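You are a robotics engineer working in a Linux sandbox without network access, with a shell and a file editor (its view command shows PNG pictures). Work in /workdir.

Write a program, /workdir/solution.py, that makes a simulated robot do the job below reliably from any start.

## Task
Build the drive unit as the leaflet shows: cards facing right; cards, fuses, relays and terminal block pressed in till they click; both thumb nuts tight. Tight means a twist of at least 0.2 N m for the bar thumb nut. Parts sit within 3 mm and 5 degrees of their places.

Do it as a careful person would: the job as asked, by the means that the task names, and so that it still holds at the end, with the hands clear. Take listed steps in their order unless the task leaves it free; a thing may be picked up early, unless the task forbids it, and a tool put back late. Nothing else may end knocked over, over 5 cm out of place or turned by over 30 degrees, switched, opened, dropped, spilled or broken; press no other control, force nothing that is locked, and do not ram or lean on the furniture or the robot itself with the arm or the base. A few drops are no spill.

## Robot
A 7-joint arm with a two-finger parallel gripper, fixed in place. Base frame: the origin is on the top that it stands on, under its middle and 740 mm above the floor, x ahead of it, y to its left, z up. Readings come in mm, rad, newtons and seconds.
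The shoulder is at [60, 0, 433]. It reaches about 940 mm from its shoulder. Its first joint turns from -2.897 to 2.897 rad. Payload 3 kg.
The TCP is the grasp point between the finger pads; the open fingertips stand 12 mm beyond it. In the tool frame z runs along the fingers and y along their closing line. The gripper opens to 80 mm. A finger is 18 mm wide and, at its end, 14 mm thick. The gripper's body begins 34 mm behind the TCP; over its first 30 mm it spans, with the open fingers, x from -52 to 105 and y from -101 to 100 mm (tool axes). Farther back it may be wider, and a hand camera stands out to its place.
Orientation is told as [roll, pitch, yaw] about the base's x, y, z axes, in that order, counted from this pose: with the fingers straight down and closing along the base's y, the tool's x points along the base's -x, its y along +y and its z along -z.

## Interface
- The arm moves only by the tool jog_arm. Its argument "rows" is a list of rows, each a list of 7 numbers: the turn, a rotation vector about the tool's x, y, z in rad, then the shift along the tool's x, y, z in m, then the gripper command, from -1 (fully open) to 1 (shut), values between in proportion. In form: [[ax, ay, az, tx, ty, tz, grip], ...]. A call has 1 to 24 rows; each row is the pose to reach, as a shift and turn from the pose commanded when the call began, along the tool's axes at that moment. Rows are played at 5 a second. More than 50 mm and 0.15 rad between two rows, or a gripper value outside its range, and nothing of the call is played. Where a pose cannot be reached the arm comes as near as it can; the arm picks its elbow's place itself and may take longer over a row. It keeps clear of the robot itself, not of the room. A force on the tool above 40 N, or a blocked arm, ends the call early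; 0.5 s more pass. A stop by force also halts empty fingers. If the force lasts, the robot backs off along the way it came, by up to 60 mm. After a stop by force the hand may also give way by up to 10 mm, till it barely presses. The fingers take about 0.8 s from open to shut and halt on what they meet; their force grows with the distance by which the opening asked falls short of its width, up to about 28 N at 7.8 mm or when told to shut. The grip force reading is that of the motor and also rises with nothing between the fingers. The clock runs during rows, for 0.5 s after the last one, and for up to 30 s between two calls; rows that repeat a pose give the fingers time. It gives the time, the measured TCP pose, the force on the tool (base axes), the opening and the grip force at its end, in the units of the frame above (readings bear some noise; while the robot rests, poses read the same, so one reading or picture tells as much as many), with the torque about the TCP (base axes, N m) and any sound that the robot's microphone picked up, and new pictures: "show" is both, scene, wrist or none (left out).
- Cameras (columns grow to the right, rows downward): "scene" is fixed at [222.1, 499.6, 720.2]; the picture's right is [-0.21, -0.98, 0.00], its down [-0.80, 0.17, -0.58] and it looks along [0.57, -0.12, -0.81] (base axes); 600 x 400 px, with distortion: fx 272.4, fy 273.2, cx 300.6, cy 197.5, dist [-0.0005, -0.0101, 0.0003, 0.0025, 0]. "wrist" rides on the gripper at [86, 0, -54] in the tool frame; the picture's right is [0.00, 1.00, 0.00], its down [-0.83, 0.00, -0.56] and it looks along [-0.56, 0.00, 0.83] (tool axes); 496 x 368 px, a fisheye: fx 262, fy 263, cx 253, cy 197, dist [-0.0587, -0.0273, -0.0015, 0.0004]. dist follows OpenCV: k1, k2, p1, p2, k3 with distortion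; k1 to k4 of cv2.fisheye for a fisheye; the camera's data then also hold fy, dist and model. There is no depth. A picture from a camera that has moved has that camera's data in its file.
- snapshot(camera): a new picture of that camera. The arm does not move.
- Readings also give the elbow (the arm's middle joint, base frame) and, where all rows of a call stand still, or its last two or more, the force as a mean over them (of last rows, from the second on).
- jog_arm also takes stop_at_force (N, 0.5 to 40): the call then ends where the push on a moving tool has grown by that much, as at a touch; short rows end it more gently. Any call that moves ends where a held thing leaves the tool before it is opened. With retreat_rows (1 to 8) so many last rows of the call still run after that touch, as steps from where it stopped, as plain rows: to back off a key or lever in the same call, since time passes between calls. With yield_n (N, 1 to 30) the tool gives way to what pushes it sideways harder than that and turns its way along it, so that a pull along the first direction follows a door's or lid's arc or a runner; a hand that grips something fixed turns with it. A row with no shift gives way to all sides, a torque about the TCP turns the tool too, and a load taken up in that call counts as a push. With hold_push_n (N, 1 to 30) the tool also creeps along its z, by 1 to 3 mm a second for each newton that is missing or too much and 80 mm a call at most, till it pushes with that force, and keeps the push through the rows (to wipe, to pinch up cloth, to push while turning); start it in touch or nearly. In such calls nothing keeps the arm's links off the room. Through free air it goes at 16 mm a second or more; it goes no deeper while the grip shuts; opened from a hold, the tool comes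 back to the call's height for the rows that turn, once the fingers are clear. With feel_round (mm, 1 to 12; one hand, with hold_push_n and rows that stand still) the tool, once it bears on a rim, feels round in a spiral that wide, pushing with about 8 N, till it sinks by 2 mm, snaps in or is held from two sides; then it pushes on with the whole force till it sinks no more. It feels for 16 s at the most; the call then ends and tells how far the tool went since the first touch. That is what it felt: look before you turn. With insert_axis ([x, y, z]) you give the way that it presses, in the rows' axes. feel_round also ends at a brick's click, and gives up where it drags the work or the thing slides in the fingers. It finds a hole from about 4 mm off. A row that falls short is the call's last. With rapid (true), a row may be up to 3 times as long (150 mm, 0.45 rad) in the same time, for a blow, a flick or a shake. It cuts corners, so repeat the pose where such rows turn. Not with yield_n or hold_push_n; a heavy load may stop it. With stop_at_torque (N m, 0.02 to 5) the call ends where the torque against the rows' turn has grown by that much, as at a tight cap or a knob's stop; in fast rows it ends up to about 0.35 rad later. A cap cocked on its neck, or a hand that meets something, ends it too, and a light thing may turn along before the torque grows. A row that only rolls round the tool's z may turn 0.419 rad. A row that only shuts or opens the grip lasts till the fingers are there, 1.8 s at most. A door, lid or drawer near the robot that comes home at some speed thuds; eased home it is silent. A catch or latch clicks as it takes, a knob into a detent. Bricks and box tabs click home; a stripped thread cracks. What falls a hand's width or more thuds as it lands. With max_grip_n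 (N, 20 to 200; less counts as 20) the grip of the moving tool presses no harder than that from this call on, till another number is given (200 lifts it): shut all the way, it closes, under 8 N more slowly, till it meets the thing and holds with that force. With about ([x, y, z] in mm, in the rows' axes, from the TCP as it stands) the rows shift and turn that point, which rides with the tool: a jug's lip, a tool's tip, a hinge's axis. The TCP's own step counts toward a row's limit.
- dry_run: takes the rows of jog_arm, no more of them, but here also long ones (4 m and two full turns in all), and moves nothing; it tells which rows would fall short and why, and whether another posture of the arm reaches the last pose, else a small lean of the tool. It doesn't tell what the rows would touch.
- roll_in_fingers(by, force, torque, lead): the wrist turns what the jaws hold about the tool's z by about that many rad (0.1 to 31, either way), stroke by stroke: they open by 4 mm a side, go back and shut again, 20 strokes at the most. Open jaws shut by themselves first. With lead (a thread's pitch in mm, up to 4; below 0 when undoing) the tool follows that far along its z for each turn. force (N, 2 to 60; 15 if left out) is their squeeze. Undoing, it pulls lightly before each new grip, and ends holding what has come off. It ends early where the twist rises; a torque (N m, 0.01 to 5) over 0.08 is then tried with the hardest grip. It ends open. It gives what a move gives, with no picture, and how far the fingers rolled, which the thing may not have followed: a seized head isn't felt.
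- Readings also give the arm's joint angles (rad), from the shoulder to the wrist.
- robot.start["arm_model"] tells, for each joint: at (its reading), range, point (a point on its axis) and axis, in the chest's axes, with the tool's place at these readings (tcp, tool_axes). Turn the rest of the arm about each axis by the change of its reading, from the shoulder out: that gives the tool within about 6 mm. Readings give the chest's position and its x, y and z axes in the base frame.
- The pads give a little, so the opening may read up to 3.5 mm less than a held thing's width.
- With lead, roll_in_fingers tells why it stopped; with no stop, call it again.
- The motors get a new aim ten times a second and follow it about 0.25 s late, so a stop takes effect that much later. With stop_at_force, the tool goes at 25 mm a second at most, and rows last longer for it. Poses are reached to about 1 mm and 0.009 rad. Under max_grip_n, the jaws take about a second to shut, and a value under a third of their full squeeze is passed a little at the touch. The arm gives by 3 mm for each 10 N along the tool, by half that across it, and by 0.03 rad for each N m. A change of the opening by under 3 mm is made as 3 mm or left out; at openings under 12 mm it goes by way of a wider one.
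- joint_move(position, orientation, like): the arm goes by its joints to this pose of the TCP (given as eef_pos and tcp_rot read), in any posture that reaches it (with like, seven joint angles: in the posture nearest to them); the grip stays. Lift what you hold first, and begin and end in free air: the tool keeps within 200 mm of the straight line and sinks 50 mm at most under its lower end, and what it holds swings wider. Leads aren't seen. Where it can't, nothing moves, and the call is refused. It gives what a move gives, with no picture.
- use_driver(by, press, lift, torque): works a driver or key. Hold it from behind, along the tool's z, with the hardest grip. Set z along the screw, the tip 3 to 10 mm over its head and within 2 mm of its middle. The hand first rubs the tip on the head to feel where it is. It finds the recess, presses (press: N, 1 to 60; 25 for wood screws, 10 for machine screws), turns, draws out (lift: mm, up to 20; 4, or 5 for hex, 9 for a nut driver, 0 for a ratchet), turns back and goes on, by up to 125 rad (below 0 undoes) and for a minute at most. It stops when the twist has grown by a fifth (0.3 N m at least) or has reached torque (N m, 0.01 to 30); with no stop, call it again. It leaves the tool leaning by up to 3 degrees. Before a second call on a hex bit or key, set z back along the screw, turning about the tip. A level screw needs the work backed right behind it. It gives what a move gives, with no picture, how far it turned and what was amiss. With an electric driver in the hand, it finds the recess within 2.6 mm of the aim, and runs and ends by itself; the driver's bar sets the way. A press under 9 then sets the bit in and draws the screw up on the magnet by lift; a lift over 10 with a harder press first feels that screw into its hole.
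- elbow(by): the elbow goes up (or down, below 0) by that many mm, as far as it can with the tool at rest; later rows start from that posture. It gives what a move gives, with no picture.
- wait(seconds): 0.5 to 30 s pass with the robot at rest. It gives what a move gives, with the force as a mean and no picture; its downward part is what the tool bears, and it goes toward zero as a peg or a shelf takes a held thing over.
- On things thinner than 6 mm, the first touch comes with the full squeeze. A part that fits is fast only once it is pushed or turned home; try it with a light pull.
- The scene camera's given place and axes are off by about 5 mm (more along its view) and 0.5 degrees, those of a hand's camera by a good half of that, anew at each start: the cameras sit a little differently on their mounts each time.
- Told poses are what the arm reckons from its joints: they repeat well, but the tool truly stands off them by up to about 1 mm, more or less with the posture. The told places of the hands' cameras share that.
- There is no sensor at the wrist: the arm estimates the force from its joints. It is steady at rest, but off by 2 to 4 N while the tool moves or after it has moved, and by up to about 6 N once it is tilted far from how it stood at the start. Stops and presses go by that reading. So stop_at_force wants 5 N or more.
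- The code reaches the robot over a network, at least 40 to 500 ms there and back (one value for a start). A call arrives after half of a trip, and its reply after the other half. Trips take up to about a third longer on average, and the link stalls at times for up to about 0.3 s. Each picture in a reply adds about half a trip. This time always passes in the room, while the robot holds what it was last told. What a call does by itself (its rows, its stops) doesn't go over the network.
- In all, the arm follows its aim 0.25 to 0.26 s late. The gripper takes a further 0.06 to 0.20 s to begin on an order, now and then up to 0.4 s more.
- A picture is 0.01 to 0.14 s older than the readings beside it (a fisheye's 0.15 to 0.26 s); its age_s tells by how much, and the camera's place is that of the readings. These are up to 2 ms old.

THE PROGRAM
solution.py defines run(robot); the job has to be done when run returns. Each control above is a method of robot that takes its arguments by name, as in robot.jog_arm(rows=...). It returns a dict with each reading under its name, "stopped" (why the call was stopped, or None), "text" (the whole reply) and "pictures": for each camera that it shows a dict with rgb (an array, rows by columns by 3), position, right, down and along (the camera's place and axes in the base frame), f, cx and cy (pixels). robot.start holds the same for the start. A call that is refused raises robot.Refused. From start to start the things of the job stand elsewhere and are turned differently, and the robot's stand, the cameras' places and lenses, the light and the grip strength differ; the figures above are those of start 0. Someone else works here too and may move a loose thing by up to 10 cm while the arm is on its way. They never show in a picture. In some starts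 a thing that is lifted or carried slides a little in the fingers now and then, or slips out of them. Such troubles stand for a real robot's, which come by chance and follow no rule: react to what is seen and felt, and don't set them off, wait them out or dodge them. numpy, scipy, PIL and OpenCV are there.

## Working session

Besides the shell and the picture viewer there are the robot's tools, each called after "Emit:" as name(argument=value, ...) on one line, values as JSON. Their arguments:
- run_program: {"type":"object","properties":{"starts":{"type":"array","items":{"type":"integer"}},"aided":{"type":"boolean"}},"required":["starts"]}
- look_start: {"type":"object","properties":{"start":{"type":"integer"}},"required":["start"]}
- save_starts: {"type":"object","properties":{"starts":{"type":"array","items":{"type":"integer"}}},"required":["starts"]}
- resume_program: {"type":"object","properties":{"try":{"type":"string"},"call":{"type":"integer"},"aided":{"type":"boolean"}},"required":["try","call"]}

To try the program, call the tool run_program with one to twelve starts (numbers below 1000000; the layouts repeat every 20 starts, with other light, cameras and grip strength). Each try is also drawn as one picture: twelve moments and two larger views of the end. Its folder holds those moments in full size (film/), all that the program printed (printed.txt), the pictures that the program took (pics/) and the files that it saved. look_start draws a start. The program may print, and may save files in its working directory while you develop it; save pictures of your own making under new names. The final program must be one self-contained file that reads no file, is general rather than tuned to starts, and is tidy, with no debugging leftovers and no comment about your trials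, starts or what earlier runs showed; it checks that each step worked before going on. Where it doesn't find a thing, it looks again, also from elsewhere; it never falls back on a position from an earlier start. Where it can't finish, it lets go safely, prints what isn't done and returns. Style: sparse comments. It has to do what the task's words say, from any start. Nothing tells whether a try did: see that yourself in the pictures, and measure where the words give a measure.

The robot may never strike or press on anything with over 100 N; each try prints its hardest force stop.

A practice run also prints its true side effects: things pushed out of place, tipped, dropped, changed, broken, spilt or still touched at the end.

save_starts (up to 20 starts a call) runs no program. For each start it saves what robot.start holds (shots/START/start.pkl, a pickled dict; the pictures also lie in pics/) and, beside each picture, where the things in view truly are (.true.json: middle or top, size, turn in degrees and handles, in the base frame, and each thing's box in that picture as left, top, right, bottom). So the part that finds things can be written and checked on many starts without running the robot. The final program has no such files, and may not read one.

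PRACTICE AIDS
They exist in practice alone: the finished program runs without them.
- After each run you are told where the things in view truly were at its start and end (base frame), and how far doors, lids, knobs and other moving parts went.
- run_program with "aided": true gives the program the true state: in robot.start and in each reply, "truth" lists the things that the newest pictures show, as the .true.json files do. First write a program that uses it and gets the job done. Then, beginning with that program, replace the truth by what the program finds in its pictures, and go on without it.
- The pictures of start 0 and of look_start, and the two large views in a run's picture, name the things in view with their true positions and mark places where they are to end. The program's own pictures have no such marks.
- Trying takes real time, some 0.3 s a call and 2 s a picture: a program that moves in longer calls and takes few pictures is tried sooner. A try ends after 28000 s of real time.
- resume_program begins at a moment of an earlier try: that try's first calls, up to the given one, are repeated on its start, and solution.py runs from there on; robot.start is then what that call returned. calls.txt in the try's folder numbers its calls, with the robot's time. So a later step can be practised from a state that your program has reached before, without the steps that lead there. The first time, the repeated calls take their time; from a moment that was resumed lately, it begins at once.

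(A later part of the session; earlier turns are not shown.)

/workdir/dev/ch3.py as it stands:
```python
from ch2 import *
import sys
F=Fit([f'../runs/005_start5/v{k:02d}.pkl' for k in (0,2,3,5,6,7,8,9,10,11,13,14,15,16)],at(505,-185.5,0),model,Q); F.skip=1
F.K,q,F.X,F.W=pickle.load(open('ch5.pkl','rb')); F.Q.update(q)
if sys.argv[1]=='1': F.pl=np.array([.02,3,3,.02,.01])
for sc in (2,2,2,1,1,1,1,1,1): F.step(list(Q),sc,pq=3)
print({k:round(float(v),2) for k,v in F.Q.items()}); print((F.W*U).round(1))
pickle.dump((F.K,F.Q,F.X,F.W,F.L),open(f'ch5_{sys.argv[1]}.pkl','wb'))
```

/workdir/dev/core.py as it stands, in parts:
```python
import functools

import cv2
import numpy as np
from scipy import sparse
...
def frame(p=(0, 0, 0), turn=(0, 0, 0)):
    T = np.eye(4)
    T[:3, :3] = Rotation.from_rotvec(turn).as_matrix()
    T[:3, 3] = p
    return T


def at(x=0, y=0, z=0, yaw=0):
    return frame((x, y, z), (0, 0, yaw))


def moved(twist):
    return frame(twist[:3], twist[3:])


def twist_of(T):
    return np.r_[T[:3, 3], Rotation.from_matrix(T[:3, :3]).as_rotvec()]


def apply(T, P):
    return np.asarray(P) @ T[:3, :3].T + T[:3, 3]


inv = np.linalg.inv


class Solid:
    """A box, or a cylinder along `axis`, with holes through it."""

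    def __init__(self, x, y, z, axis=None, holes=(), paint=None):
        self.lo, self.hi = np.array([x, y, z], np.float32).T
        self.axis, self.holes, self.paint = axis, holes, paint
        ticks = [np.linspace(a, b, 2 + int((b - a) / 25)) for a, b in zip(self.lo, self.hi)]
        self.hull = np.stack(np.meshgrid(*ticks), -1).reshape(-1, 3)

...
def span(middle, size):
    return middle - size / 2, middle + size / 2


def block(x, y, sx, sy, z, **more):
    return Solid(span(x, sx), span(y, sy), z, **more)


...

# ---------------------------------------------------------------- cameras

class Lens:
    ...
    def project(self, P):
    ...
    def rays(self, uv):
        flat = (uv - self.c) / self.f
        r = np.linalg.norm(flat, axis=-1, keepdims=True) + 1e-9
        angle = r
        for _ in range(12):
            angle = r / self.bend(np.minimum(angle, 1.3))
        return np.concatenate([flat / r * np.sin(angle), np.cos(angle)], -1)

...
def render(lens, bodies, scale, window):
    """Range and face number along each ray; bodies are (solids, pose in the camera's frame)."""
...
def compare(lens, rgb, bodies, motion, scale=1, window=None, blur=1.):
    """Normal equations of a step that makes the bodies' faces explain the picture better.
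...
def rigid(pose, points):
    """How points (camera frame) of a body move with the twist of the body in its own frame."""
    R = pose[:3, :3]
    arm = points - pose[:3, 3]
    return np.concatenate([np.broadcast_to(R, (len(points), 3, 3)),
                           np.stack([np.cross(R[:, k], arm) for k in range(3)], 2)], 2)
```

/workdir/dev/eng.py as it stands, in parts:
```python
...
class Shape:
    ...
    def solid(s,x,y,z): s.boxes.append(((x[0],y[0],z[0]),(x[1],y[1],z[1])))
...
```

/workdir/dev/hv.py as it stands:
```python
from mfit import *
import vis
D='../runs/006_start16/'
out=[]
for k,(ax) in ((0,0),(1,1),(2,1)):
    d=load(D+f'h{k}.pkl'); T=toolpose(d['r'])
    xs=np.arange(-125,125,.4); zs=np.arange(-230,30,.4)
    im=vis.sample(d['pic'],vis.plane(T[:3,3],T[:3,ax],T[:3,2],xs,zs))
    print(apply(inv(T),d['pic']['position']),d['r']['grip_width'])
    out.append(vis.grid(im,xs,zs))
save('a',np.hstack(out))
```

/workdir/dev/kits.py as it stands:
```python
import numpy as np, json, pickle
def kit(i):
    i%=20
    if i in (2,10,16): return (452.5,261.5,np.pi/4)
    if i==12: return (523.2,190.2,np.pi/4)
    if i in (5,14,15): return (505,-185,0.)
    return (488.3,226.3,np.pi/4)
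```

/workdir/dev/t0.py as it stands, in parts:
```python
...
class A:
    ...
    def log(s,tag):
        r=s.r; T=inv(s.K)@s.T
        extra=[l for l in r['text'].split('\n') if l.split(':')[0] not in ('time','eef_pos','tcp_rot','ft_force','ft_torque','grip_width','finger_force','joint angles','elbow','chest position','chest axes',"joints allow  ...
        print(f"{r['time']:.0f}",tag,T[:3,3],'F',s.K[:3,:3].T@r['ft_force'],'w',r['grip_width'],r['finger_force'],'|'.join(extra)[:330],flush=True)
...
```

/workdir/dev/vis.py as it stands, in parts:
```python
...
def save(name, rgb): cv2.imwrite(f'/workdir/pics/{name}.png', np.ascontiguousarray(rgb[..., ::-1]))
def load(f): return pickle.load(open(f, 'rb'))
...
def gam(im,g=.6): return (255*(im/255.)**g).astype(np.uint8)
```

```bash
cd /workdir/dev; python -c "
import pickle
print({k:round(float(v),1) for k,v in pickle.load(open('ch5_0.pkl','rb'))[1].items()})
print({k:round(float(v),1) for k,v in pickle.load(open('p2.pkl','rb'))[1].items()})
from vis import *
fs=['007_start2/v%02d'%k for k in (12,14,17,18)]
ims=[cv2.resize(gam(load(f'../runs/{f}.pkl')['pic']['rgb'],.6)[40:300,80:420],None,fx=2.5,fy=2.5,interpolation=cv2.INTER_CUBIC) for f in fs]
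save('a',np.vstack([np.hstack(ims[:2]),np.hstack(ims[2:])]))
"
```

```text
{'plb': 11.6, 'plx': 295.7, 'ply': 155.5, 'pitch': 135.0, 'plz': 15.6, 'pcx': 143.9, 'pcy': 74.9, 'pcz': 18.4, 'wx0': -117.0, 'wx1': 42.1, 'wy0': -22.6, 'wy1': 58.7, 'wt': 3.3, 'wz': 63.8, 'gx0': -115.6, 'gx1': 40.8, 'gy0': -11.8, 'gy1': 47.9, 'gz': 61.6, 'gb': 5.7, 'sx': -104.9, 'gw': 2.5, 'cw': 8.9, 'cy0': -9.8, 'cy1': 42.0, 'cz': 25.8, 'ci': 2.7, 'p0x': -132.9, 'p1x': 58.1, 'py': 18.1, 'pd': 12.1, 'pz': 91.9, 'sd': 5.3, 'sz': 110.2, 'r0x': 11.9, 'r1x': 55.8, 'ry': -56.2, 'rsx': 23.0, 'rsy': 29.4, 'rw': 2.7, 'rz': 25.4, 'tx': 110.0, 'ty': -56.1, 'tsx': 38.0, 'tsy': 15.9, 'tw': 2.7, 'tz': 27.6, 'kx': 92.2, 'ky': 40.0, 'kdi': 31.2, 'kdo': 39.3, 'kz': 32.2, 'fx': 130.1, 'fy': 30.0, 'fsx': 17.7, 'fsy': 52.7, 'fw': 2.5, 'fz': 34.6, 'u0x': -104.9, 'u1x': -44.9, 'uy': -56.1, 'ul': 40.2, 'uw': 8.0, 'uz': 22.2, 'ue': 2.5, 'uez': 28.6, 'kl': 15.0, 'kw': 5.9, 'ki': 5.5, 'ko': 8.4, 'kt': 28.9}
{'bx': -0.3, 'by': -12.6, 'bsx': 698.6, 'bsy': 298.4, 'bz': 7.8, 'ax': -0.2, 'ay': -124.2, 'al': 212.6, 'aw': 21.6, 'az0': 15.9, 'az1': 23.5, 'ah': 95.6, 'ad': 7.3, 'sx': 59.6, 'sw': 8.8, 'sl': 28.8, 'sz': 15.9, 'f0x': 199.9, 'f1x': 265.0, 'fy': -107.1, 'fz': 20.8, 'fd': 9.7, 'fb': 9.9, 'fl': 37.8, 'fc': 9.2, 'ul': 43.6, 'uw': 8.0, 'uz': 15.7, 'kl': 16.0, 'kw': 4.9, 'ki': 4.6, 'ko': 8.1, 'kt': 20.6, 'r0x': 194.9, 'r1x': 255.1, 'ry': -47.1, 'rsx': 21.5, 'rsy': 27.9, 'rb': 13.3, 'rbx': 21.3, 'rby': 27.2, 'rz': 43.2, 'tx': 215.1, 'ty': 17.9, 'tsx': 35.9, 'tsy': 13.7, 'tz': 31.5, 'tp': 8.0, 'td': 4.8, 'cx': 204.9, 'cy': 88.3, 'cd': 29.6, 'cz': 54.0, 'ctd': 23.2, 'ctz': 55.9, 'nx': 280.1, 'ny': 88.1, 'nsx': 14.7, 'nsy': 49.7, 'nz': 57.4, 'mx': 315.2, 'm0y': -47.2, 'm1y': 18.0, 'md': 24.6, 'mz': 23.7, 'mn': 13.5, 'mnd': 16.9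, 'mh': 6.4}
```

View /workdir/pics/a.png

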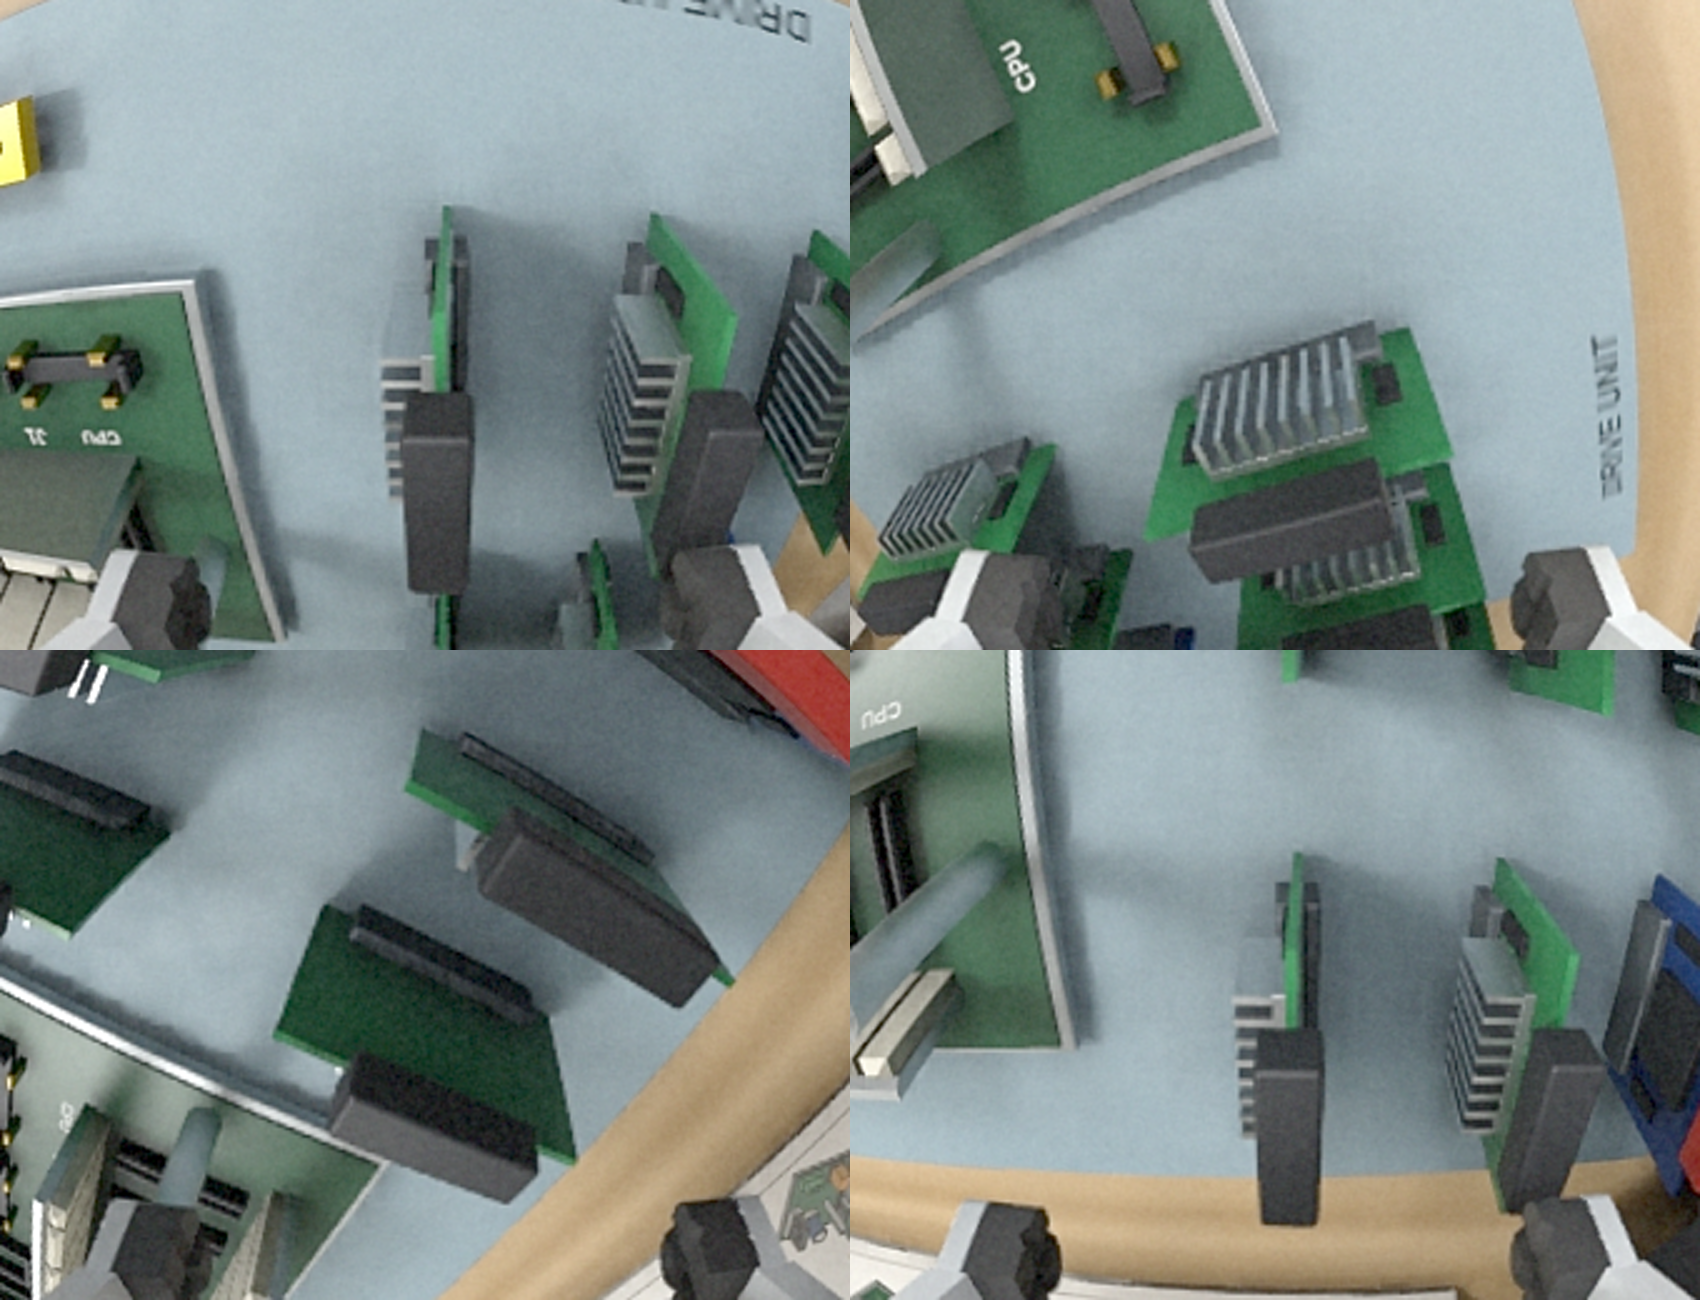

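```bash
cd /workdir/dev; mkdir -p old; mv ba.py ch3.py chfit.py eng.py e?.py hv.py o?.txt x5.npy ch5.pkl ch5_1.pkl old/ 2>/dev/null
cat > model.py <<'E'


# ---------------------------------------------------------------- the kit

FLOOR = 8.0
DECK = 18.6
SLOTS = [-105 + 27 * k for k in range(6)]
STUDS = [(-133, 18), (58, 18)]
HOLDERS = [(-315, 58), (-263, 58), (-315, -57), (-263, -57), (-211, 58), (-211, -57)]
SIDES = (-1, 1)


def board_solids():
    solids = [block(0, -12, 699, 299, (0, FLOOR), 'board')]
    solids += [block(x, -124, 8.8, 28.8, (FLOOR, 16), 'grey') for x in (-60, 60)]
    for x in (200, 265):
        solids += [block(x, -107, 43.6, 8, (FLOOR, 15.8), 'grey')]
        solids += [block(x + 16 * i, -107 + 6.35 * j, 4.9, 3.5, (FLOOR, 20.6), 'grey') for i in SIDES for j in SIDES]
    return solids + [block(x + 3.35 * i, y, 4.1, 52, (FLOOR, 21.7), 'grey') for x, y in HOLDERS for i in SIDES]


def chassis_solids():
    solids = [block(0, 0, 295.7, 155.5, (11.6, 15.6), 'steel'), block(0, 0, 287.8, 149.8, (15.6, DECK), 'deck')]
    solids += [block(-37.5, 18 + 39 * j, 159, 3.3, (DECK, 63.8), 'steel') for j in SIDES]
    ends = [-115.7] + [x + 1.25 * i for x in SLOTS for i in SIDES] + [40.7]
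    solids += [Solid(ends[k:k + 2], span(18 + 32.7 * j, 5.7), (DECK, 61.6), 'beige')
               for k in range(0, 14, 2) for j in SIDES]
    solids += [block(x + 2.9 * i, 18, 3.1, 52, (DECK, 25.8), 'black') for x in SLOTS for i in SIDES]
    for x, y in STUDS:
        solids += [disc(x, y, 12.1, (DECK, 92), 'steel'), disc(x, y, 5.4, (92, 110.5), 'steel')]
    solids += [pocket(x, -56, 23, 29.4, 2.7, (DECK, 25.4), 'black') for x in (12, 56)]
    solids += [pocket(110, -56, 38, 15.9, 2.7, (DECK, 27.6), 'green'),
               pocket(130, 30, 17.7, 52.7, 2.5, (DECK, 34.6), 'steel'),
               disc(92, 40, 39.3, (DECK, 32.2), 'beige', [disc(92, 40, 31.2, (DECK, 32.2))])]
    for x in (-105, -45):
        solids += [block(x, -56, 40.2, 8, (DECK, 22.2), 'black')]
        solids += [block(x + 21.35 * i, -56, 2.5, 8, (DECK, 28.6), 'black') for i in SIDES]
        solids += [block(x + 15 * i, -56 + 6.95 * j, 5.9, 2.9, (DECK, 28.9), 'brass') for i in SIDES for j in SIDES]
    return solids


def card_solids(face, handle, chips):
    return [block(0, 0, 2, 70, (0, 58), face), block(0, 0, 2.2, 44, (.2, 6), 'brass'), *chips,
            block(0, 0, 11.6, 39.8, (58, 71.7), handle)]


@dataclass(eq=False)
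class Kind:
    """A sort of part, standing on its origin.

    It is held at height `grip`, the fingertips `bite` beyond that, across one of `jaws` (yaw in degrees, width).
    `entry` is how far it travels from meeting its socket to being home.
    """
    name: str
    solids: list
    grip: float
    bite: float
    jaws: list
    entry: float
    clicks: bool = False


ALL_ROUND = range(0, 180, 30)
FUSE = Kind('fuse', [Solid((-9.7, 9.7), (-4.9, 4.9), (.1, 9.9), 'beige', axis=0)]
            + [Solid(span(14.3 * i, 9.2), (-4.9, 4.9), (.1, 9.9), 'steel', axis=0) for i in SIDES],
            5, 5, [(0, 10)], 5, True)
RELAY = Kind('relay', [block(0, 0, 21.7, 27.8, (0, 5.3), 'black'), block(0, 0, 21.3, 27.2, (5.3, 35.4), 'orange')],
             31, 7, [(90, 22), (0, 28)], 7, True)
TERMINAL = Kind('terminal block', [block(0, 0, 35.8, 13.7, (0, 23.6), 'green')]
                + [disc(x, 0, 4.8, (23.6, 23.8), 'steel') for x in (-12, -4, 4, 12)],
                19, 7, [(0, 14), (90, 36)], 9, True)
CAPACITOR = Kind('capacitor', [disc(0, 0, 29.7, (0, 46.2), 'blue'), disc(0, 0, 23.2, (46.2, 47.9), 'steel')],
                 40, 8, [(yaw, 30) for yaw in ALL_ROUND], 14)
FAN = Kind('fan', [block(0, 0, 14.7, 49.7, (0, 49.6), 'black')], 43, 8, [(0, 50), (90, 15)], 16)
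PROCESSOR = Kind('processor card', card_solids('blue', 'red', []), 69, 7, [(0, 40)], 43.5, True)
AXIS = Kind('axis card', card_solids('card', 'black', [Solid((1, 4.4), (-18.8, 18.8), (17.5, 45.7), 'steel')]
            + [Solid((4.4, 12.1), span(5.16 * k - 18.05, 1.5), (17.5, 45.7), 'steel') for k in range(8)]
            + [Solid((1, 2.8), span(25 * j, 5.8), (19, 36), 'black') for j in SIDES]), 69, 7, [(0, 40)], 43.5, True)
BAR = Kind('clamp bar', [block(0, 0, 212.7, 21.7, (0, 7.7), 'yellow', [disc(95.5 * i, 0, 7.3, (0, 7.7)) for i in SIDES])],
           4, 3, [(0, 22)], 19)
NUT = Kind('thumb nut', [disc(0, 0, 16.9, (0, 5.5), 'brass'), disc(0, 0, 24.8, (5.5, 15.7), 'brass', [disc(0, 0, 6.4, (5.5, 15.7))])],
           11, 6, [(yaw, 25) for yaw in ALL_ROUND], 11)

# The leaflet's order: what, where the kit board holds it, and where it goes on the chassis.
LEAFLET = [(FUSE, at(200, -107, 16), at(-105, -56, 23.6)),
           (FUSE, at(265, -107, 16), at(-45, -56, 23.6)),
           (RELAY, at(195, -47, FLOOR), at(12, -56, DECK)),
           (RELAY, at(255, -47, FLOOR), at(56, -56, DECK)),
           (TERMINAL, at(215, 18, FLOOR), at(110, -56, DECK)),
           (CAPACITOR, at(205, 88, FLOOR), at(92, 40, DECK)),
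           (FAN, at(280, 88, FLOOR), at(130, 30, DECK)),
           *[(AXIS if k else PROCESSOR, frame((*HOLDERS[k], FLOOR), (0, .04, 0)), at(SLOTS[k], 18, DECK))
             for k in range(6)],
           (BAR, at(0, -124, 16), at(-37.5, 18, 92)),
           (NUT, at(315, -47, FLOOR), at(*STUDS[0], 100)),
           (NUT, at(315, 18, FLOOR), at(*STUDS[1], 100))]


class Thing:
    """Solids that move as one; `local` is their pose on whatever carries them."""

    def __init__(self, name, solids, carrier, local):
        self.name, self.solids, self.carrier, self.local = name, solids, carrier, local
        self.hull = np.vstack([solid.hull for solid in solids])

    @property
    def pose(self):
        return self.carrier.pose @ self.local if self.carrier else self.local

    @pose.setter
    def pose(self, pose):
        self.local = inv(self.carrier.pose) @ pose if self.carrier else pose

    def hand_to(self, carrier):
        self.carrier, self.local = carrier, inv(carrier.pose) @ self.pose


class Part(Thing):
    def __init__(self, kind, board, home, seat):
        super().__init__(kind.name, kind.solids, board, home)
        self.kind, self.home, self.seat = kind, home, seat
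E
python - <<'E'
import re
s=open('core.py').read()
s=s.replace("import functools\n","import functools\nimport itertools\nfrom dataclasses import dataclass\n")
s=s.replace("def __init__(self, x, y, z, axis=None, holes=(), paint=None):","def __init__(self, x, y, z, paint=None, holes=(), axis=None):")
a=s.index("def block("); b=s.index("# ---------------------------------------------------------------- cameras")
s=s[:a]+'''def block(x, y, sx, sy, z, paint=None, holes=()):
    return Solid(span(x, sx), span(y, sy), z, paint, holes)


def disc(x, y, diameter, z, paint=None, holes=()):
    return Solid(span(x, diameter), span(y, diameter), z, paint, holes, axis=2)


def pocket(x, y, sx, sy, wall, z, paint):
    return block(x, y, sx + 2 * wall, sy + 2 * wall, z, paint, [block(x, y, sx, sy, z)])


'''+s[b:]
s=s.replace('''inv = np.linalg.inv
''','''def adjoint(T):
    """Carries a twist in the frame T over to the frame that T is given in."""
    R = T[:3, :3]
    return np.block([[R, np.cross(np.eye(3), T[:3, 3]) @ R], [0 * R, R]])


def raised(T, dz):
    return at(z=dz) @ T


inv = np.linalg.inv
DOWN = frame(turn=(0, np.pi, 0))
''')
open('core.py','w').write(s)
E
cat > eyes.py <<'E'


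# ---------------------------------------------------------------- seeing

def hand_mask(opening):
    half = opening / 2
    return ([Solid((-11, 11), sorted((j * (half - 1), j * (half + 19))), (-12, 14), 'mask') for j in SIDES]
            + [Solid((-13, 13), sorted((j * (half + 1), j * (half + 29))), (-40, -4), 'mask') for j in SIDES]
            + [Solid((-30, 24), (-104, 104), (-60, -33), 'mask')])


class View:
    """A picture, the true pose of its camera, and the hand as it stands in it."""

    def __init__(self, picture, lens, mount=np.eye(4), hand=None):
        self.rgb, self.lens, self.hand = picture['rgb'], lens, hand
        self.camera = frame(picture['position'])
        self.camera[:3, :3] = Rotation.from_matrix(np.c_[picture['right'], picture['down'], picture['along']]).as_matrix()
        self.camera = self.camera @ mount

    def bodies(self, things):
        return [(thing.solids, inv(self.camera) @ thing.pose) for thing in things + [self.hand] if thing]

    def window(self, things, border):
        points = np.vstack([apply(inv(self.camera) @ thing.pose, thing.hull) for thing in things])
        uv = self.lens.project(points)
        return np.r_[uv.min(0) - border, uv.max(0) + border]


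def doubt(thing, spread, axes=None):
    """Information matrix of a pose known to `spread` (mm, rad) along `axes`; level ones by default."""
    A = adjoint(inv(frame(thing.pose[:3, 3]) if axes is None else axes) @ thing.pose)
    return A.T @ np.diag(np.array(spread, float) ** -2) @ A


def fit(view, things, doubts, scales):
    """Moves the doubted things, coarse to fine, till they match the picture; returns the information gained."""
    owner = np.array([k for k, (solids, _) in enumerate(view.bodies(things)) for _ in solids])
    prior, shift = block_diag(*doubts.values()), 0
    for scale in scales:
        for _ in range(6):
            bodies = view.bodies(things)

            def motion(points, numbers):
                return np.concatenate([rigid(bodies[k][1], points) * (owner[numbers] == k)[:, None, None]
                                       for k in map(things.index, doubts)], 2)

            H, g = compare(view.lens, view.rgb, bodies, motion, scale, view.window(doubts, 10 * scale))
            step = np.linalg.solve(H + prior, g - np.dot(prior, shift + 0 * g))
            shift = shift + step
            goals = [thing.pose @ moved(twist) for thing, twist in zip(doubts, step.reshape(-1, 6))]
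            change = max(abs(apply(goal, thing.hull) - apply(thing.pose, thing.hull)).max() for thing, goal in zip(doubts, goals))
            for thing, goal in zip(doubts, goals):
                thing.pose = goal
            if change < .12 * scale ** 1.5:
                break
    return H
E
cat > lib.py <<'E'
import os,pickle,time
D=os.path.dirname(os.path.abspath(__file__))
from scipy.linalg import block_diag
for f in ('core','model','eyes','arm'):
    if os.path.exists(f'{D}/{f}.py'): exec(compile(open(f'{D}/{f}.py').read(),f'{f}.py','exec'))
from vis import load,save,gam
from kits import kit
np.set_printoptions(suppress=True,precision=2,linewidth=200); U=np.array([1,1,1,1e3,1e3,1e3])
def toolpose(r):
    T=frame(r['eef_pos']); T[:3,:3]=Rotation.from_euler('xyz',r['tcp_rot']).as_matrix()@DOWN[:3,:3]; return T
def world(i):
    x,y,a=kit(i); b=Thing('board',board_solids(),None,at(x,y,0,a)); c=Thing('chassis',chassis_solids(),b,at()); return [b,c]+[Part(k,b,h,s) for k,h,s in LEAFLET]
L0={}
def view(f,mount=np.eye(4)):
    d=load(f); l=L0.setdefault(d['pic']['f'],Lens(d['pic'])); return View(d['pic'],l,mount,Thing('hand',hand_mask(d['r']['grip_width']),None,toolpose(d['r'])))
def show(v,things,z=3,box=(0,0,496,368),plain=False):
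    box=np.clip(np.array(box).astype(int),0,v.lens.shape[::-1]*2); dep,lab,_=render(v.lens,v.bodies(things),1,box)
    im=cv2.resize(gam(v.rgb[box[1]:box[3],box[0]:box[2]],.7),None,fx=z,fy=z,interpolation=cv2.INTER_CUBIC)
    if plain: return im
    for ax in (0,1):
        vv,u=np.nonzero(np.diff(lab,axis=1-ax)); k=(u+vv)%2==0; u,vv=u[k],vv[k]
        im[np.clip(((vv+.5+.5*ax)*z/2).astype(int),0,im.shape[0]-1),np.clip(((u+.5+.5*(1-ax))*z/2).astype(int),0,im.shape[1]-1)]=(255,0,255)
    return im
E
cat > q1.py <<'E'
from lib import *
import glob
# paint statistics
K,Q,X,W=pickle.load(open('p2.pkl','rb')); K5,_,X5,W5=pickle.load(open('ch5_0.pkl','rb'))
sets=[(2,[f'../runs/007_start2/v{k:02d}.pkl' for k in range(19)],moved(X)),(5,[f'../runs/005_start5/v{k:02d}.pkl' for k in (0,2,3,5,6,7,8,9,10,11,13,14,15,16,17,18)],moved(X5)),(11,sorted(glob.glob('../runs/004_start11/kit*.pkl')),np.eye(4))]
S={}
for i,fs,M in sets:
    T=world(i)
    for f in fs:
        v=view(f,M); dep,lab,rays=render(v.lens,v.bodies(T),1,np.array([0,0,496,368])); lab=lab[::2,::2]//8
        P=np.array(['none']+[s.paint for so,_ in v.bodies(T) for s in so]); names,idx=np.unique(P,return_inverse=True); m=idx[lab].astype(np.uint8)
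        ok=(cv2.erode(m,np.ones((3,3)))==cv2.dilate(m,np.ones((3,3))))&(rays[2,::2,::2]>np.cos(.95))
        c=np.log(cv2.GaussianBlur(v.rgb.astype(np.float32),(0,0),1)+12); F=np.stack([c[...,0]-c[...,1],c[...,2]-c[...,1],c.mean(2)],2)
        b=ok&(names[m]=='board')
        if b.sum()<3000: continue
        ref=np.median(F[b],0); S.setdefault(('ref',i),[]).append(ref[None])
        for k,n in enumerate(names):
            sel=F[ok&(m==k)]
            if len(sel)>30: S.setdefault(n,[]).append((sel-ref)[np.random.randint(len(sel),size=300)])
for n,v in S.items():
    v=np.vstack(v); print(n,len(v)//300,np.median(v,0),np.percentile(v,10,0),np.percentile(v,90,0))
E
export OMP_NUM_THREADS=1; python q1.py
```

```text
Traceback (most recent call last):
  File "/workdir/dev/q1.py", line 4, in <module>
    K,Q,X,W=pickle.load(open('p2.pkl','rb')); K5,_,X5,W5=pickle.load(open('ch5_0.pkl','rb'))
                                              ^^^^^^^^^^
ValueError: too many values to unpack (expected 4)
```

```bash
cd /workdir/dev; sed -i "s/K5,_,X5,W5=pickle/K5,_,X5,W5,*_=pickle/" q1.py; export OMP_NUM_THREADS=1; python q1.py
```

```text
('ref', 2) 0 [-0.16  0.05  4.99] [-0.16  0.05  4.74] [-0.15  0.06  5.12]
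beige 45 [ 0.18 -0.18 -0.08] [ 0.15 -0.22 -0.69] [ 0.19 -0.1   0.51]
black 47 [ 0.11 -0.04 -1.44] [ 0.01 -0.13 -2.  ] [ 0.16  0.   -0.88]
board 47 [ 0. -0.  0.] [-0.02 -0.01 -0.44] [0.02 0.01 0.2 ]
brass 46 [ 0.25 -0.73 -0.76] [-0.06 -1.15 -1.79] [ 0.41 -0.26  0.06]
deck 41 [-0.26 -0.33 -1.02] [-0.47 -0.43 -1.54] [ 0.03 -0.14 -0.28]
green 38 [-0.6  -0.54 -0.75] [-0.83 -0.67 -1.48] [-0.26 -0.31 -0.18]
grey 43 [ 0.05 -0.01 -1.2 ] [-0.01 -0.09 -1.72] [ 0.15  0.02 -0.56]
mask 47 [ 0.16 -0.1  -0.15] [ 0.1  -0.38 -1.22] [ 0.35 -0.04  0.31]
none 47 [ 0.34 -0.37  0.03] [ 0.13 -0.44 -0.43] [ 0.38 -0.06  0.33]
orange 32 [ 0.71 -0.74 -0.67] [ 0.49 -1.13 -1.07] [ 0.81 -0.32  0.1 ]
steel 46 [ 0.08 -0.08 -0.52] [-0.08 -0.22 -1.11] [ 0.16 -0.02  0.25]
yellow 32 [ 0.32 -1.3  -0.05] [ 0.16 -1.77 -0.84] [ 0.41 -0.64  0.4 ]
card 20 [-0.52 -0.47 -1.32] [-0.79 -0.63 -1.71] [-0.21 -0.21 -0.84]
blue 37 [-0.16  0.44 -1.2 ] [-0.28  0.05 -1.71] [ 0.08  0.59 -0.73]
red 11 [ 1.39 -0.19 -0.97] [ 0.97 -0.27 -1.3 ] [ 1.55 -0.1  -0.59]
('ref', 5) 0 [-0.17  0.04  4.99] [-0.17  0.04  4.84] [-0.16  0.05  5.06]
('ref', 11) 0 [-0.12  0.04  4.75] [-0.12  0.04  4.65] [-0.12  0.05  4.83]
```

```bash
cd /workdir/dev; cat >> eyes.py <<'E'


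# log(red / green), log(blue / green), and log brightness against the kit board's
PAINTS = {'board': (-.15, .05, 0), 'wood': (.2, -.33, 0), 'steel': (-.03, -.02, -.4), 'grey': (-.06, .03, -1.2),
          'black': (-.03, 0, -1.5), 'beige': (.03, -.13, 0), 'brass': (.2, -.9, -.5), 'yellow': (.18, -1.3, -.1),
          'orange': (.57, -.75, -.5), 'deck': (-.43, -.29, -1), 'green': (-.77, -.5, -.7), 'card': (-.7, -.45, -1.3),
          'blue': (-.35, .52, -1.2), 'red': (1.24, -.14, -1), 'mask': (0, 0, 0)}
PAINT_NUMBER = {name: k for k, name in enumerate(PAINTS)}


def surface(things, count=240):
    """Points, normals and paints spread over what shows of things, in the first one's frame."""
    random = np.random.default_rng(0)
    placed = [(solid, inv(things[0].pose) @ thing.pose) for thing in things for solid in thing.solids]
    rows = []
    for solid, pose in placed:
        size = solid.hi - solid.lo
        faces = size.prod() / size
        axis = random.choice(3, 200, p=faces / faces.sum())
        normal = np.eye(3)[axis] * random.choice(SIDES, (200, 1))
        unit = np.where(normal != 0, normal, random.uniform(-1, 1, (200, 3)))
        if solid.axis is not None:
            across = np.arange(3) != solid.axis
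            unit[:, across] *= (abs(unit[:, across]).max(1) / np.linalg.norm(unit[:, across], axis=1))[:, None]
            normal = np.where((axis == solid.axis)[:, None], normal, unit * across)
        rows.append(np.c_[apply(pose, solid.lo + size * (unit + 1) / 2), normal @ pose[:3, :3].T,
                          np.full((200, 2), (PAINT_NUMBER[solid.paint], faces.sum()))])
    rows = np.vstack(rows)
    for (solid, pose), reach in itertools.product(placed, (.5, 5)):
        probe = apply(inv(pose), rows[:, :3] + reach * rows[:, 3:6])
        rows = rows[~((probe > solid.lo) & (probe < solid.hi)).all(1)]
    paint = rows[:, 6].astype(int)
    share = rows[:, 7] / np.sqrt(np.bincount(paint, rows[:, 7])[paint])
    chosen = random.choice(len(rows), count, p=share / share.sum())
    return rows[chosen, :3], rows[chosen, 3:6], paint[chosen]


class Evidence:
    """For each paint and pixel: how much better that paint explains it than the known things do."""

    def __init__(self, view, known):
        self.view = view
        height, width = (n // 2 for n in view.lens.shape)
        bodies = view.bodies(known)
        depth, label, rays = render(view.lens, bodies, 4, np.array([0, 0, width // 2, height // 2]))
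        paints = [PAINT_NUMBER['wood']] + [PAINT_NUMBER[solid.paint] for solids, _ in bodies for solid in solids]
        expected = np.array(paints)[label // 8]
        self.depth = np.where((expected == PAINT_NUMBER['mask']) | (rays[2] < np.cos(1.02)), 0, depth)

        log = np.log(cv2.resize(view.rgb, (width, height), interpolation=cv2.INTER_AREA).astype(np.float32) + 12)
        colour = np.dstack([log[..., 0] - log[..., 1], log[..., 2] - log[..., 1], log.mean(2)])
        board = (expected == PAINT_NUMBER['board']) & (self.depth > 0)
        measured = board.sum() > 1000
        colour -= np.median(colour[board], 0) - PAINTS['board'] if measured else (0, 0, 4.9)
        match = []
        for *tint, brightness in PAINTS.values():
            spread = (.05 if measured else .09) + .13 * np.hypot(*tint)
            strength = np.clip(colour[..., :2] @ tint / (np.dot(tint, tint) + 1e-6), .6, 1.25)
            miss = ((colour[..., :2] - strength[..., None] * tint) ** 2).sum(2) / spread ** 2
            match.append(np.maximum(-miss / 2 - 2 * (colour[..., 2] - brightness) ** 2 - 2 * np.log(spread), 0))
        match = np.array(match, np.float32)
        rival = match[PAINT_NUMBER['wood']]
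        for number in np.unique(expected):
            rival = np.maximum(rival, match[number] * cv2.dilate(np.uint8(expected == number), np.ones((3, 3))))
        self.gain = np.clip(match - np.maximum(rival, 1), -2, 2)

    def weigh(self, poses, points, normals, paints):
        """For each pose: the gain summed over its visible surface, and the amount of that surface."""
        poses = (inv(self.view.camera) @ poses).astype(np.float32)
        turn = poses[:, :3, :3].transpose(0, 2, 1)
        seen = points.astype(np.float32) @ turn + poses[:, None, :3, 3]
        far = np.linalg.norm(seen, axis=2)
        u, v = np.moveaxis(self.view.lens.project(seen) / 2 + .25, 2, 0).astype(int)
        inside = (u >= 0) & (v >= 0) & (u < self.depth.shape[1]) & (v < self.depth.shape[0])
        u, v = u * inside, v * inside
        facing = np.maximum(-(seen * (normals.astype(np.float32) @ turn)).sum(2) / far, 0)
        facing *= inside & (far < self.depth[v, u] + 4)
        return (facing * self.gain[paints, v, u]).sum(1), facing.sum(1)


def search(evidence, cloud, poses, jitter, settle=lambda poses: (poses, 0)):
    """The pose that the evidence favours, bred from many rough ones, and how well it fits (up to 2)."""
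    random = np.random.default_rng(len(poses))
    for generation in range(12):
        poses, handicap = settle(poses)
        sample = [a[:80] for a in cloud] if generation < 2 else cloud
        gain, shown = sum(np.array(e.weigh(poses, *sample)) for e in evidence)
        order = np.argsort(handicap * len(sample[0]) * len(evidence) - gain)
        best, quality = poses[order[0]], gain[order[0]] / max(shown[order[0]], 5)
        kept = poses[order[:max(30, 400 >> generation)]]
        poses = np.repeat(kept, 1600 // len(kept) if generation < 3 else 20, 0)
        twist = random.normal(size=(len(poses), 6)) * jitter * .8 ** generation * random.random((len(poses), 1))
        poses[:, :3, :3] = Rotation.from_rotvec(twist[:, 3:]).as_matrix() @ poses[:, :3, :3]
        poses[:, :3, 3] += twist[:, :3]
        poses = np.concatenate([kept, poses])
    return best, quality


def scatter(middle, radius, count, stances=(np.eye(3),)):
    """Poses strewn round a point, turned any way about the vertical."""
    random = np.random.default_rng(count)
    poses = np.tile(np.eye(4), (count, 1, 1))
    yaw = Rotation.from_rotvec(np.outer(random.uniform(-np.pi, np.pi, count), (0, 0, 1))).as_matrix()
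    poses[:, :3, :3] = yaw @ np.array(stances)[random.integers(len(stances), size=count)]
    poses[:, :3, 3] = middle + random.uniform(-radius, radius, (count, 3)) * (1, 1, 0)
    return poses
E
cat > q2.py <<'E'
from lib import *
for i in range(20):
    s=load(f'../shots/{i}/start.pkl'); T=world(i); true=T[0].pose; out=[]
    cloud=surface(T,400)
    for cams in (['scene'],['wrist']):
        t=time.time()
        vs=[View(s['pictures'][c],Lens(s['pictures'][c]),hand=Thing('h',hand_mask(80),None,toolpose(s)) if c=='wrist' else None) for c in cams]
        best,q=search([Evidence(v,[]) for v in vs],cloud,scatter((350,0,0),600,30000),(50,50,0,0,0,.3))
        e=twist_of(inv(true)@best); out+=[cams[0],e[[0,1]].round(),round(e[5],2),round(float(q),2),round(time.time()-t,1)]
    print(i,*out)
E
export OMP_NUM_THREADS=1; python q2.py
```

```text
0 scene [-3. -4.] 0.0 0.84 1.0 wrist [-211. -539.] 0.55 0.87 0.7
1 scene [0. 1.] -0.0 0.97 1.0 wrist [-4. -2.] 0.0 1.21 0.8
2 scene [-3. 11.] 0.0 0.92 1.0 wrist [-6.  2.] 0.01 0.99 0.8
3 scene [-516. -480.] -2.99 0.82 1.0 wrist [-315. -533.] 0.7 0.66 0.8
4 scene [-396. -447.] -2.8 0.91 1.0 wrist [-256. -458.] 0.69 0.92 0.7
5 scene [-3. 10.] -0.01 1.1 1.0 wrist [3. 1.] 0.0 1.09 0.8
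6 scene [-935.  -70.] -0.13 0.88 1.0 wrist [-11.   2.] -0.02 1.18 0.8
7 scene [-16.  -1.] -0.0 1.03 1.0 wrist [ 2. -1.] 0.02 1.23 0.7
8 scene [0. 1.] 0.02 1.24 1.0 wrist [10. -7.] 0.01 0.89 0.7
9 scene [8. 5.] -0.02 0.78 0.9 wrist [-3. -3.] 0.0 0.94 0.7
10 scene [ -1. -14.] 0.0 1.11 0.9 wrist [   9. -454.] 0.44 0.88 0.7
11 scene [2. 1.] 0.01 0.92 0.9 wrist [  3. -14.] 0.02 0.87 0.7
12 scene [ 219. -575.] 2.84 0.73 0.9 wrist [-318. -567.] 0.71 0.8 0.7
13 scene [ 222. -489.] 2.95 0.64 0.9 wrist [-155. -477.] 0.59 0.52 0.7
14 scene [-9. -1.] 0.0 1.06 0.9 wrist [-1.  0.] 0.0 1.31 0.7
15 scene [-710. -187.] -1.02 0.8 1.0 wrist [-8.  3.] -0.0 0.94 0.8
16 scene [-4. -8.] 0.0 0.68 1.0 wrist [-8.  6.] -0.03 0.94 0.7
17 scene [-5.  6.] 0.01 1.04 1.0 wrist [-64.  -3.] 0.01 0.77 0.7
18 scene [1. 7.] 0.01 1.03 0.9 wrist [-4.  0.] 0.0 1.13 0.7
19 scene [-4.  8.] -0.01 1.18 0.9 wrist [-148. -470.] 0.59 0.89 0.8
```

```bash
cd /workdir/dev; python - <<'E'
s=open('eyes.py').read()
s=s.replace("""        rival = match[PAINT_NUMBER['wood']]
""","""        anywhere = ['wood'] if known else ['wood', 'board', 'steel', 'grey', 'black', 'beige']
        rival = match[[PAINT_NUMBER[name] for name in anywhere]].max(0)
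""")
open('eyes.py','w').write(s)
E
export OMP_NUM_THREADS=1; python q2.py
```

```text
0 scene [-875. -122.] 1.32 0.0 1.0 wrist [-780. -276.] -1.44 0.0 0.7
1 scene [-814. -163.] -1.77 0.23 0.9 wrist [-357.  223.] 1.56 0.29 0.7
2 scene [-758.  272.] 2.49 0.0 1.0 wrist [-829.  -51.] 2.3 0.0 0.8
3 scene [-297.  608.] -0.49 0.0 1.0 wrist [-386.  263.] 1.73 0.2 0.8
4 scene [ 463. -152.] -0.88 0.37 1.0 wrist [-173.  262.] 1.03 0.58 0.8
5 scene [-812.  694.] 0.93 0.0 1.0 wrist [-483. -310.] -1.1 0.0 0.7
6 scene [-314. -619.] 2.47 0.0 1.0 wrist [-1011.  -115.] 2.48 0.0 0.7
7 scene [-664. -495.] -0.18 0.0 0.9 wrist [-271.  244.] 1.31 0.28 0.7
8 scene [-850.   35.] 1.11 0.0 0.9 wrist [-744. -213.] 1.87 0.0 0.7
9 scene [-1123.  -147.] -1.54 0.94 0.9 wrist [-413.  596.] -2.23 0.0 0.8
10 scene [-892.  117.] -2.21 0.0 1.0 wrist [-973. -148.] -1.66 0.0 0.8
11 scene [-879.  126.] -2.04 0.43 1.0 wrist [-755. -206.] -1.25 0.0 0.8
12 scene [-413.  842.] -0.45 0.0 1.1 wrist [-599.   31.] 0.85 0.0 0.8
13 scene [-101.  608.] -2.15 0.43 1.0 wrist [-564.  114.] 0.45 0.0 0.7
14 scene [-640.  616.] 1.39 0.0 1.0 wrist [-762.  742.] 1.39 0.0 0.7
15 scene [ 423. -326.] -2.29 0.0 0.9 wrist [-387. -144.] -1.72 0.12 0.7
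16 scene [-926. -126.] -1.92 0.71 0.9 wrist [-519.  437.] -2.25 0.0 0.7
17 scene [-303.  586.] -2.94 0.0 0.9 wrist [-1038.    49.] 2.72 0.0 0.7
18 scene [-841. -154.] -1.91 0.85 0.9 wrist [-421.  316.] 1.74 0.28 0.7
19 scene [-486.  418.] 2.91 0.0 0.9 wrist [-405.  226.] 1.55 0.09 0.7
```

```bash
cd /workdir/dev; python - <<'E'
s=open('eyes.py').read()
s=s.replace("""        anywhere = ['wood'] if known else ['wood', 'board', 'steel', 'grey', 'black', 'beige']
        rival = match[[PAINT_NUMBER[name] for name in anywhere]].max(0)
""","""        rival = match[PAINT_NUMBER['wood']]
""")
s=s.replace("def surface(things, count=240):","def surface(things, paints=PAINTS, count=240):")
s=s.replace("    share = rows[:, 7] / np.sqrt(np.bincount(paint, rows[:, 7])[paint])\n","    share = rows[:, 7] / np.bincount(paint, rows[:, 7])[paint] ** .7 * np.isin(paint, [PAINT_NUMBER[p] for p in paints])\n")
open('eyes.py','w').write(s)
E
sed -i "s/surface(T,400)/surface(T,('board','deck','yellow'))/" q2.py; export OMP_NUM_THREADS=1; python q2.py
```

```text
0 scene [-10.  -1.] -0.03 0.75 0.8 wrist [-54.  -6.] 3.0 1.05 0.6
1 scene [4. 6.] -0.02 1.25 0.6 wrist [-0.  2.] -0.03 1.49 0.7
2 scene [-3. 12.] 0.01 1.29 0.7 wrist [-3. -0.] -0.13 1.24 0.6
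3 scene [-12.   1.] 0.0 1.37 0.8 wrist [-55. -29.] 0.56 1.04 0.6
4 scene [ 7. -7.] -0.07 1.29 0.7 wrist [-4.  3.] -0.01 1.54 0.7
5 scene [-7.  7.] 0.02 1.52 0.7 wrist [4. 0.] -0.02 1.1 0.6
6 scene [-10.   1.] 0.0 1.5 0.8 wrist [-6.  2.] -0.05 1.59 0.6
7 scene [-16.   3.] -0.02 1.33 0.7 wrist [1. 7.] -0.05 1.31 0.7
8 scene [-1.  3.] -0.09 1.52 0.7 wrist [ 0. 10.] -0.08 1.15 0.6
9 scene [ 6. 12.] -0.02 1.09 0.8 wrist [14. -6.] -0.11 1.06 0.6
10 scene [  4. -16.] -0.09 1.38 0.7 wrist [-8.  7.] -0.06 1.28 0.7
11 scene [3. 2.] 0.01 1.3 0.7 wrist [-80.   1.] 0.61 0.9 0.6
12 scene [-15.   1.] -0.0 1.33 0.8 wrist [-1. -1.] 0.01 1.34 0.6
13 scene [-2. -2.] -0.03 1.22 0.7 wrist [-54.  -1.] -0.09 1.09 0.7
14 scene [-9.  6.] -0.04 1.32 0.7 wrist [-7. 10.] -0.09 1.47 0.6
15 scene [-88. -11.] 0.64 0.83 0.8 wrist [-0.  6.] -0.03 1.2 0.6
16 scene [-2. -9.] -0.02 1.05 0.7 wrist [-6.  6.] -0.05 1.22 0.6
17 scene [-2.  8.] -0.03 1.25 0.7 wrist [-2. -4.] -0.03 1.17 0.6
18 scene [ 1. 14.] -0.01 1.36 0.8 wrist [-10.  -0.] -0.02 1.29 0.6
19 scene [-2. 13.] -0.03 1.42 0.7 wrist [-3.  2.] 0.01 1.43 0.7
```

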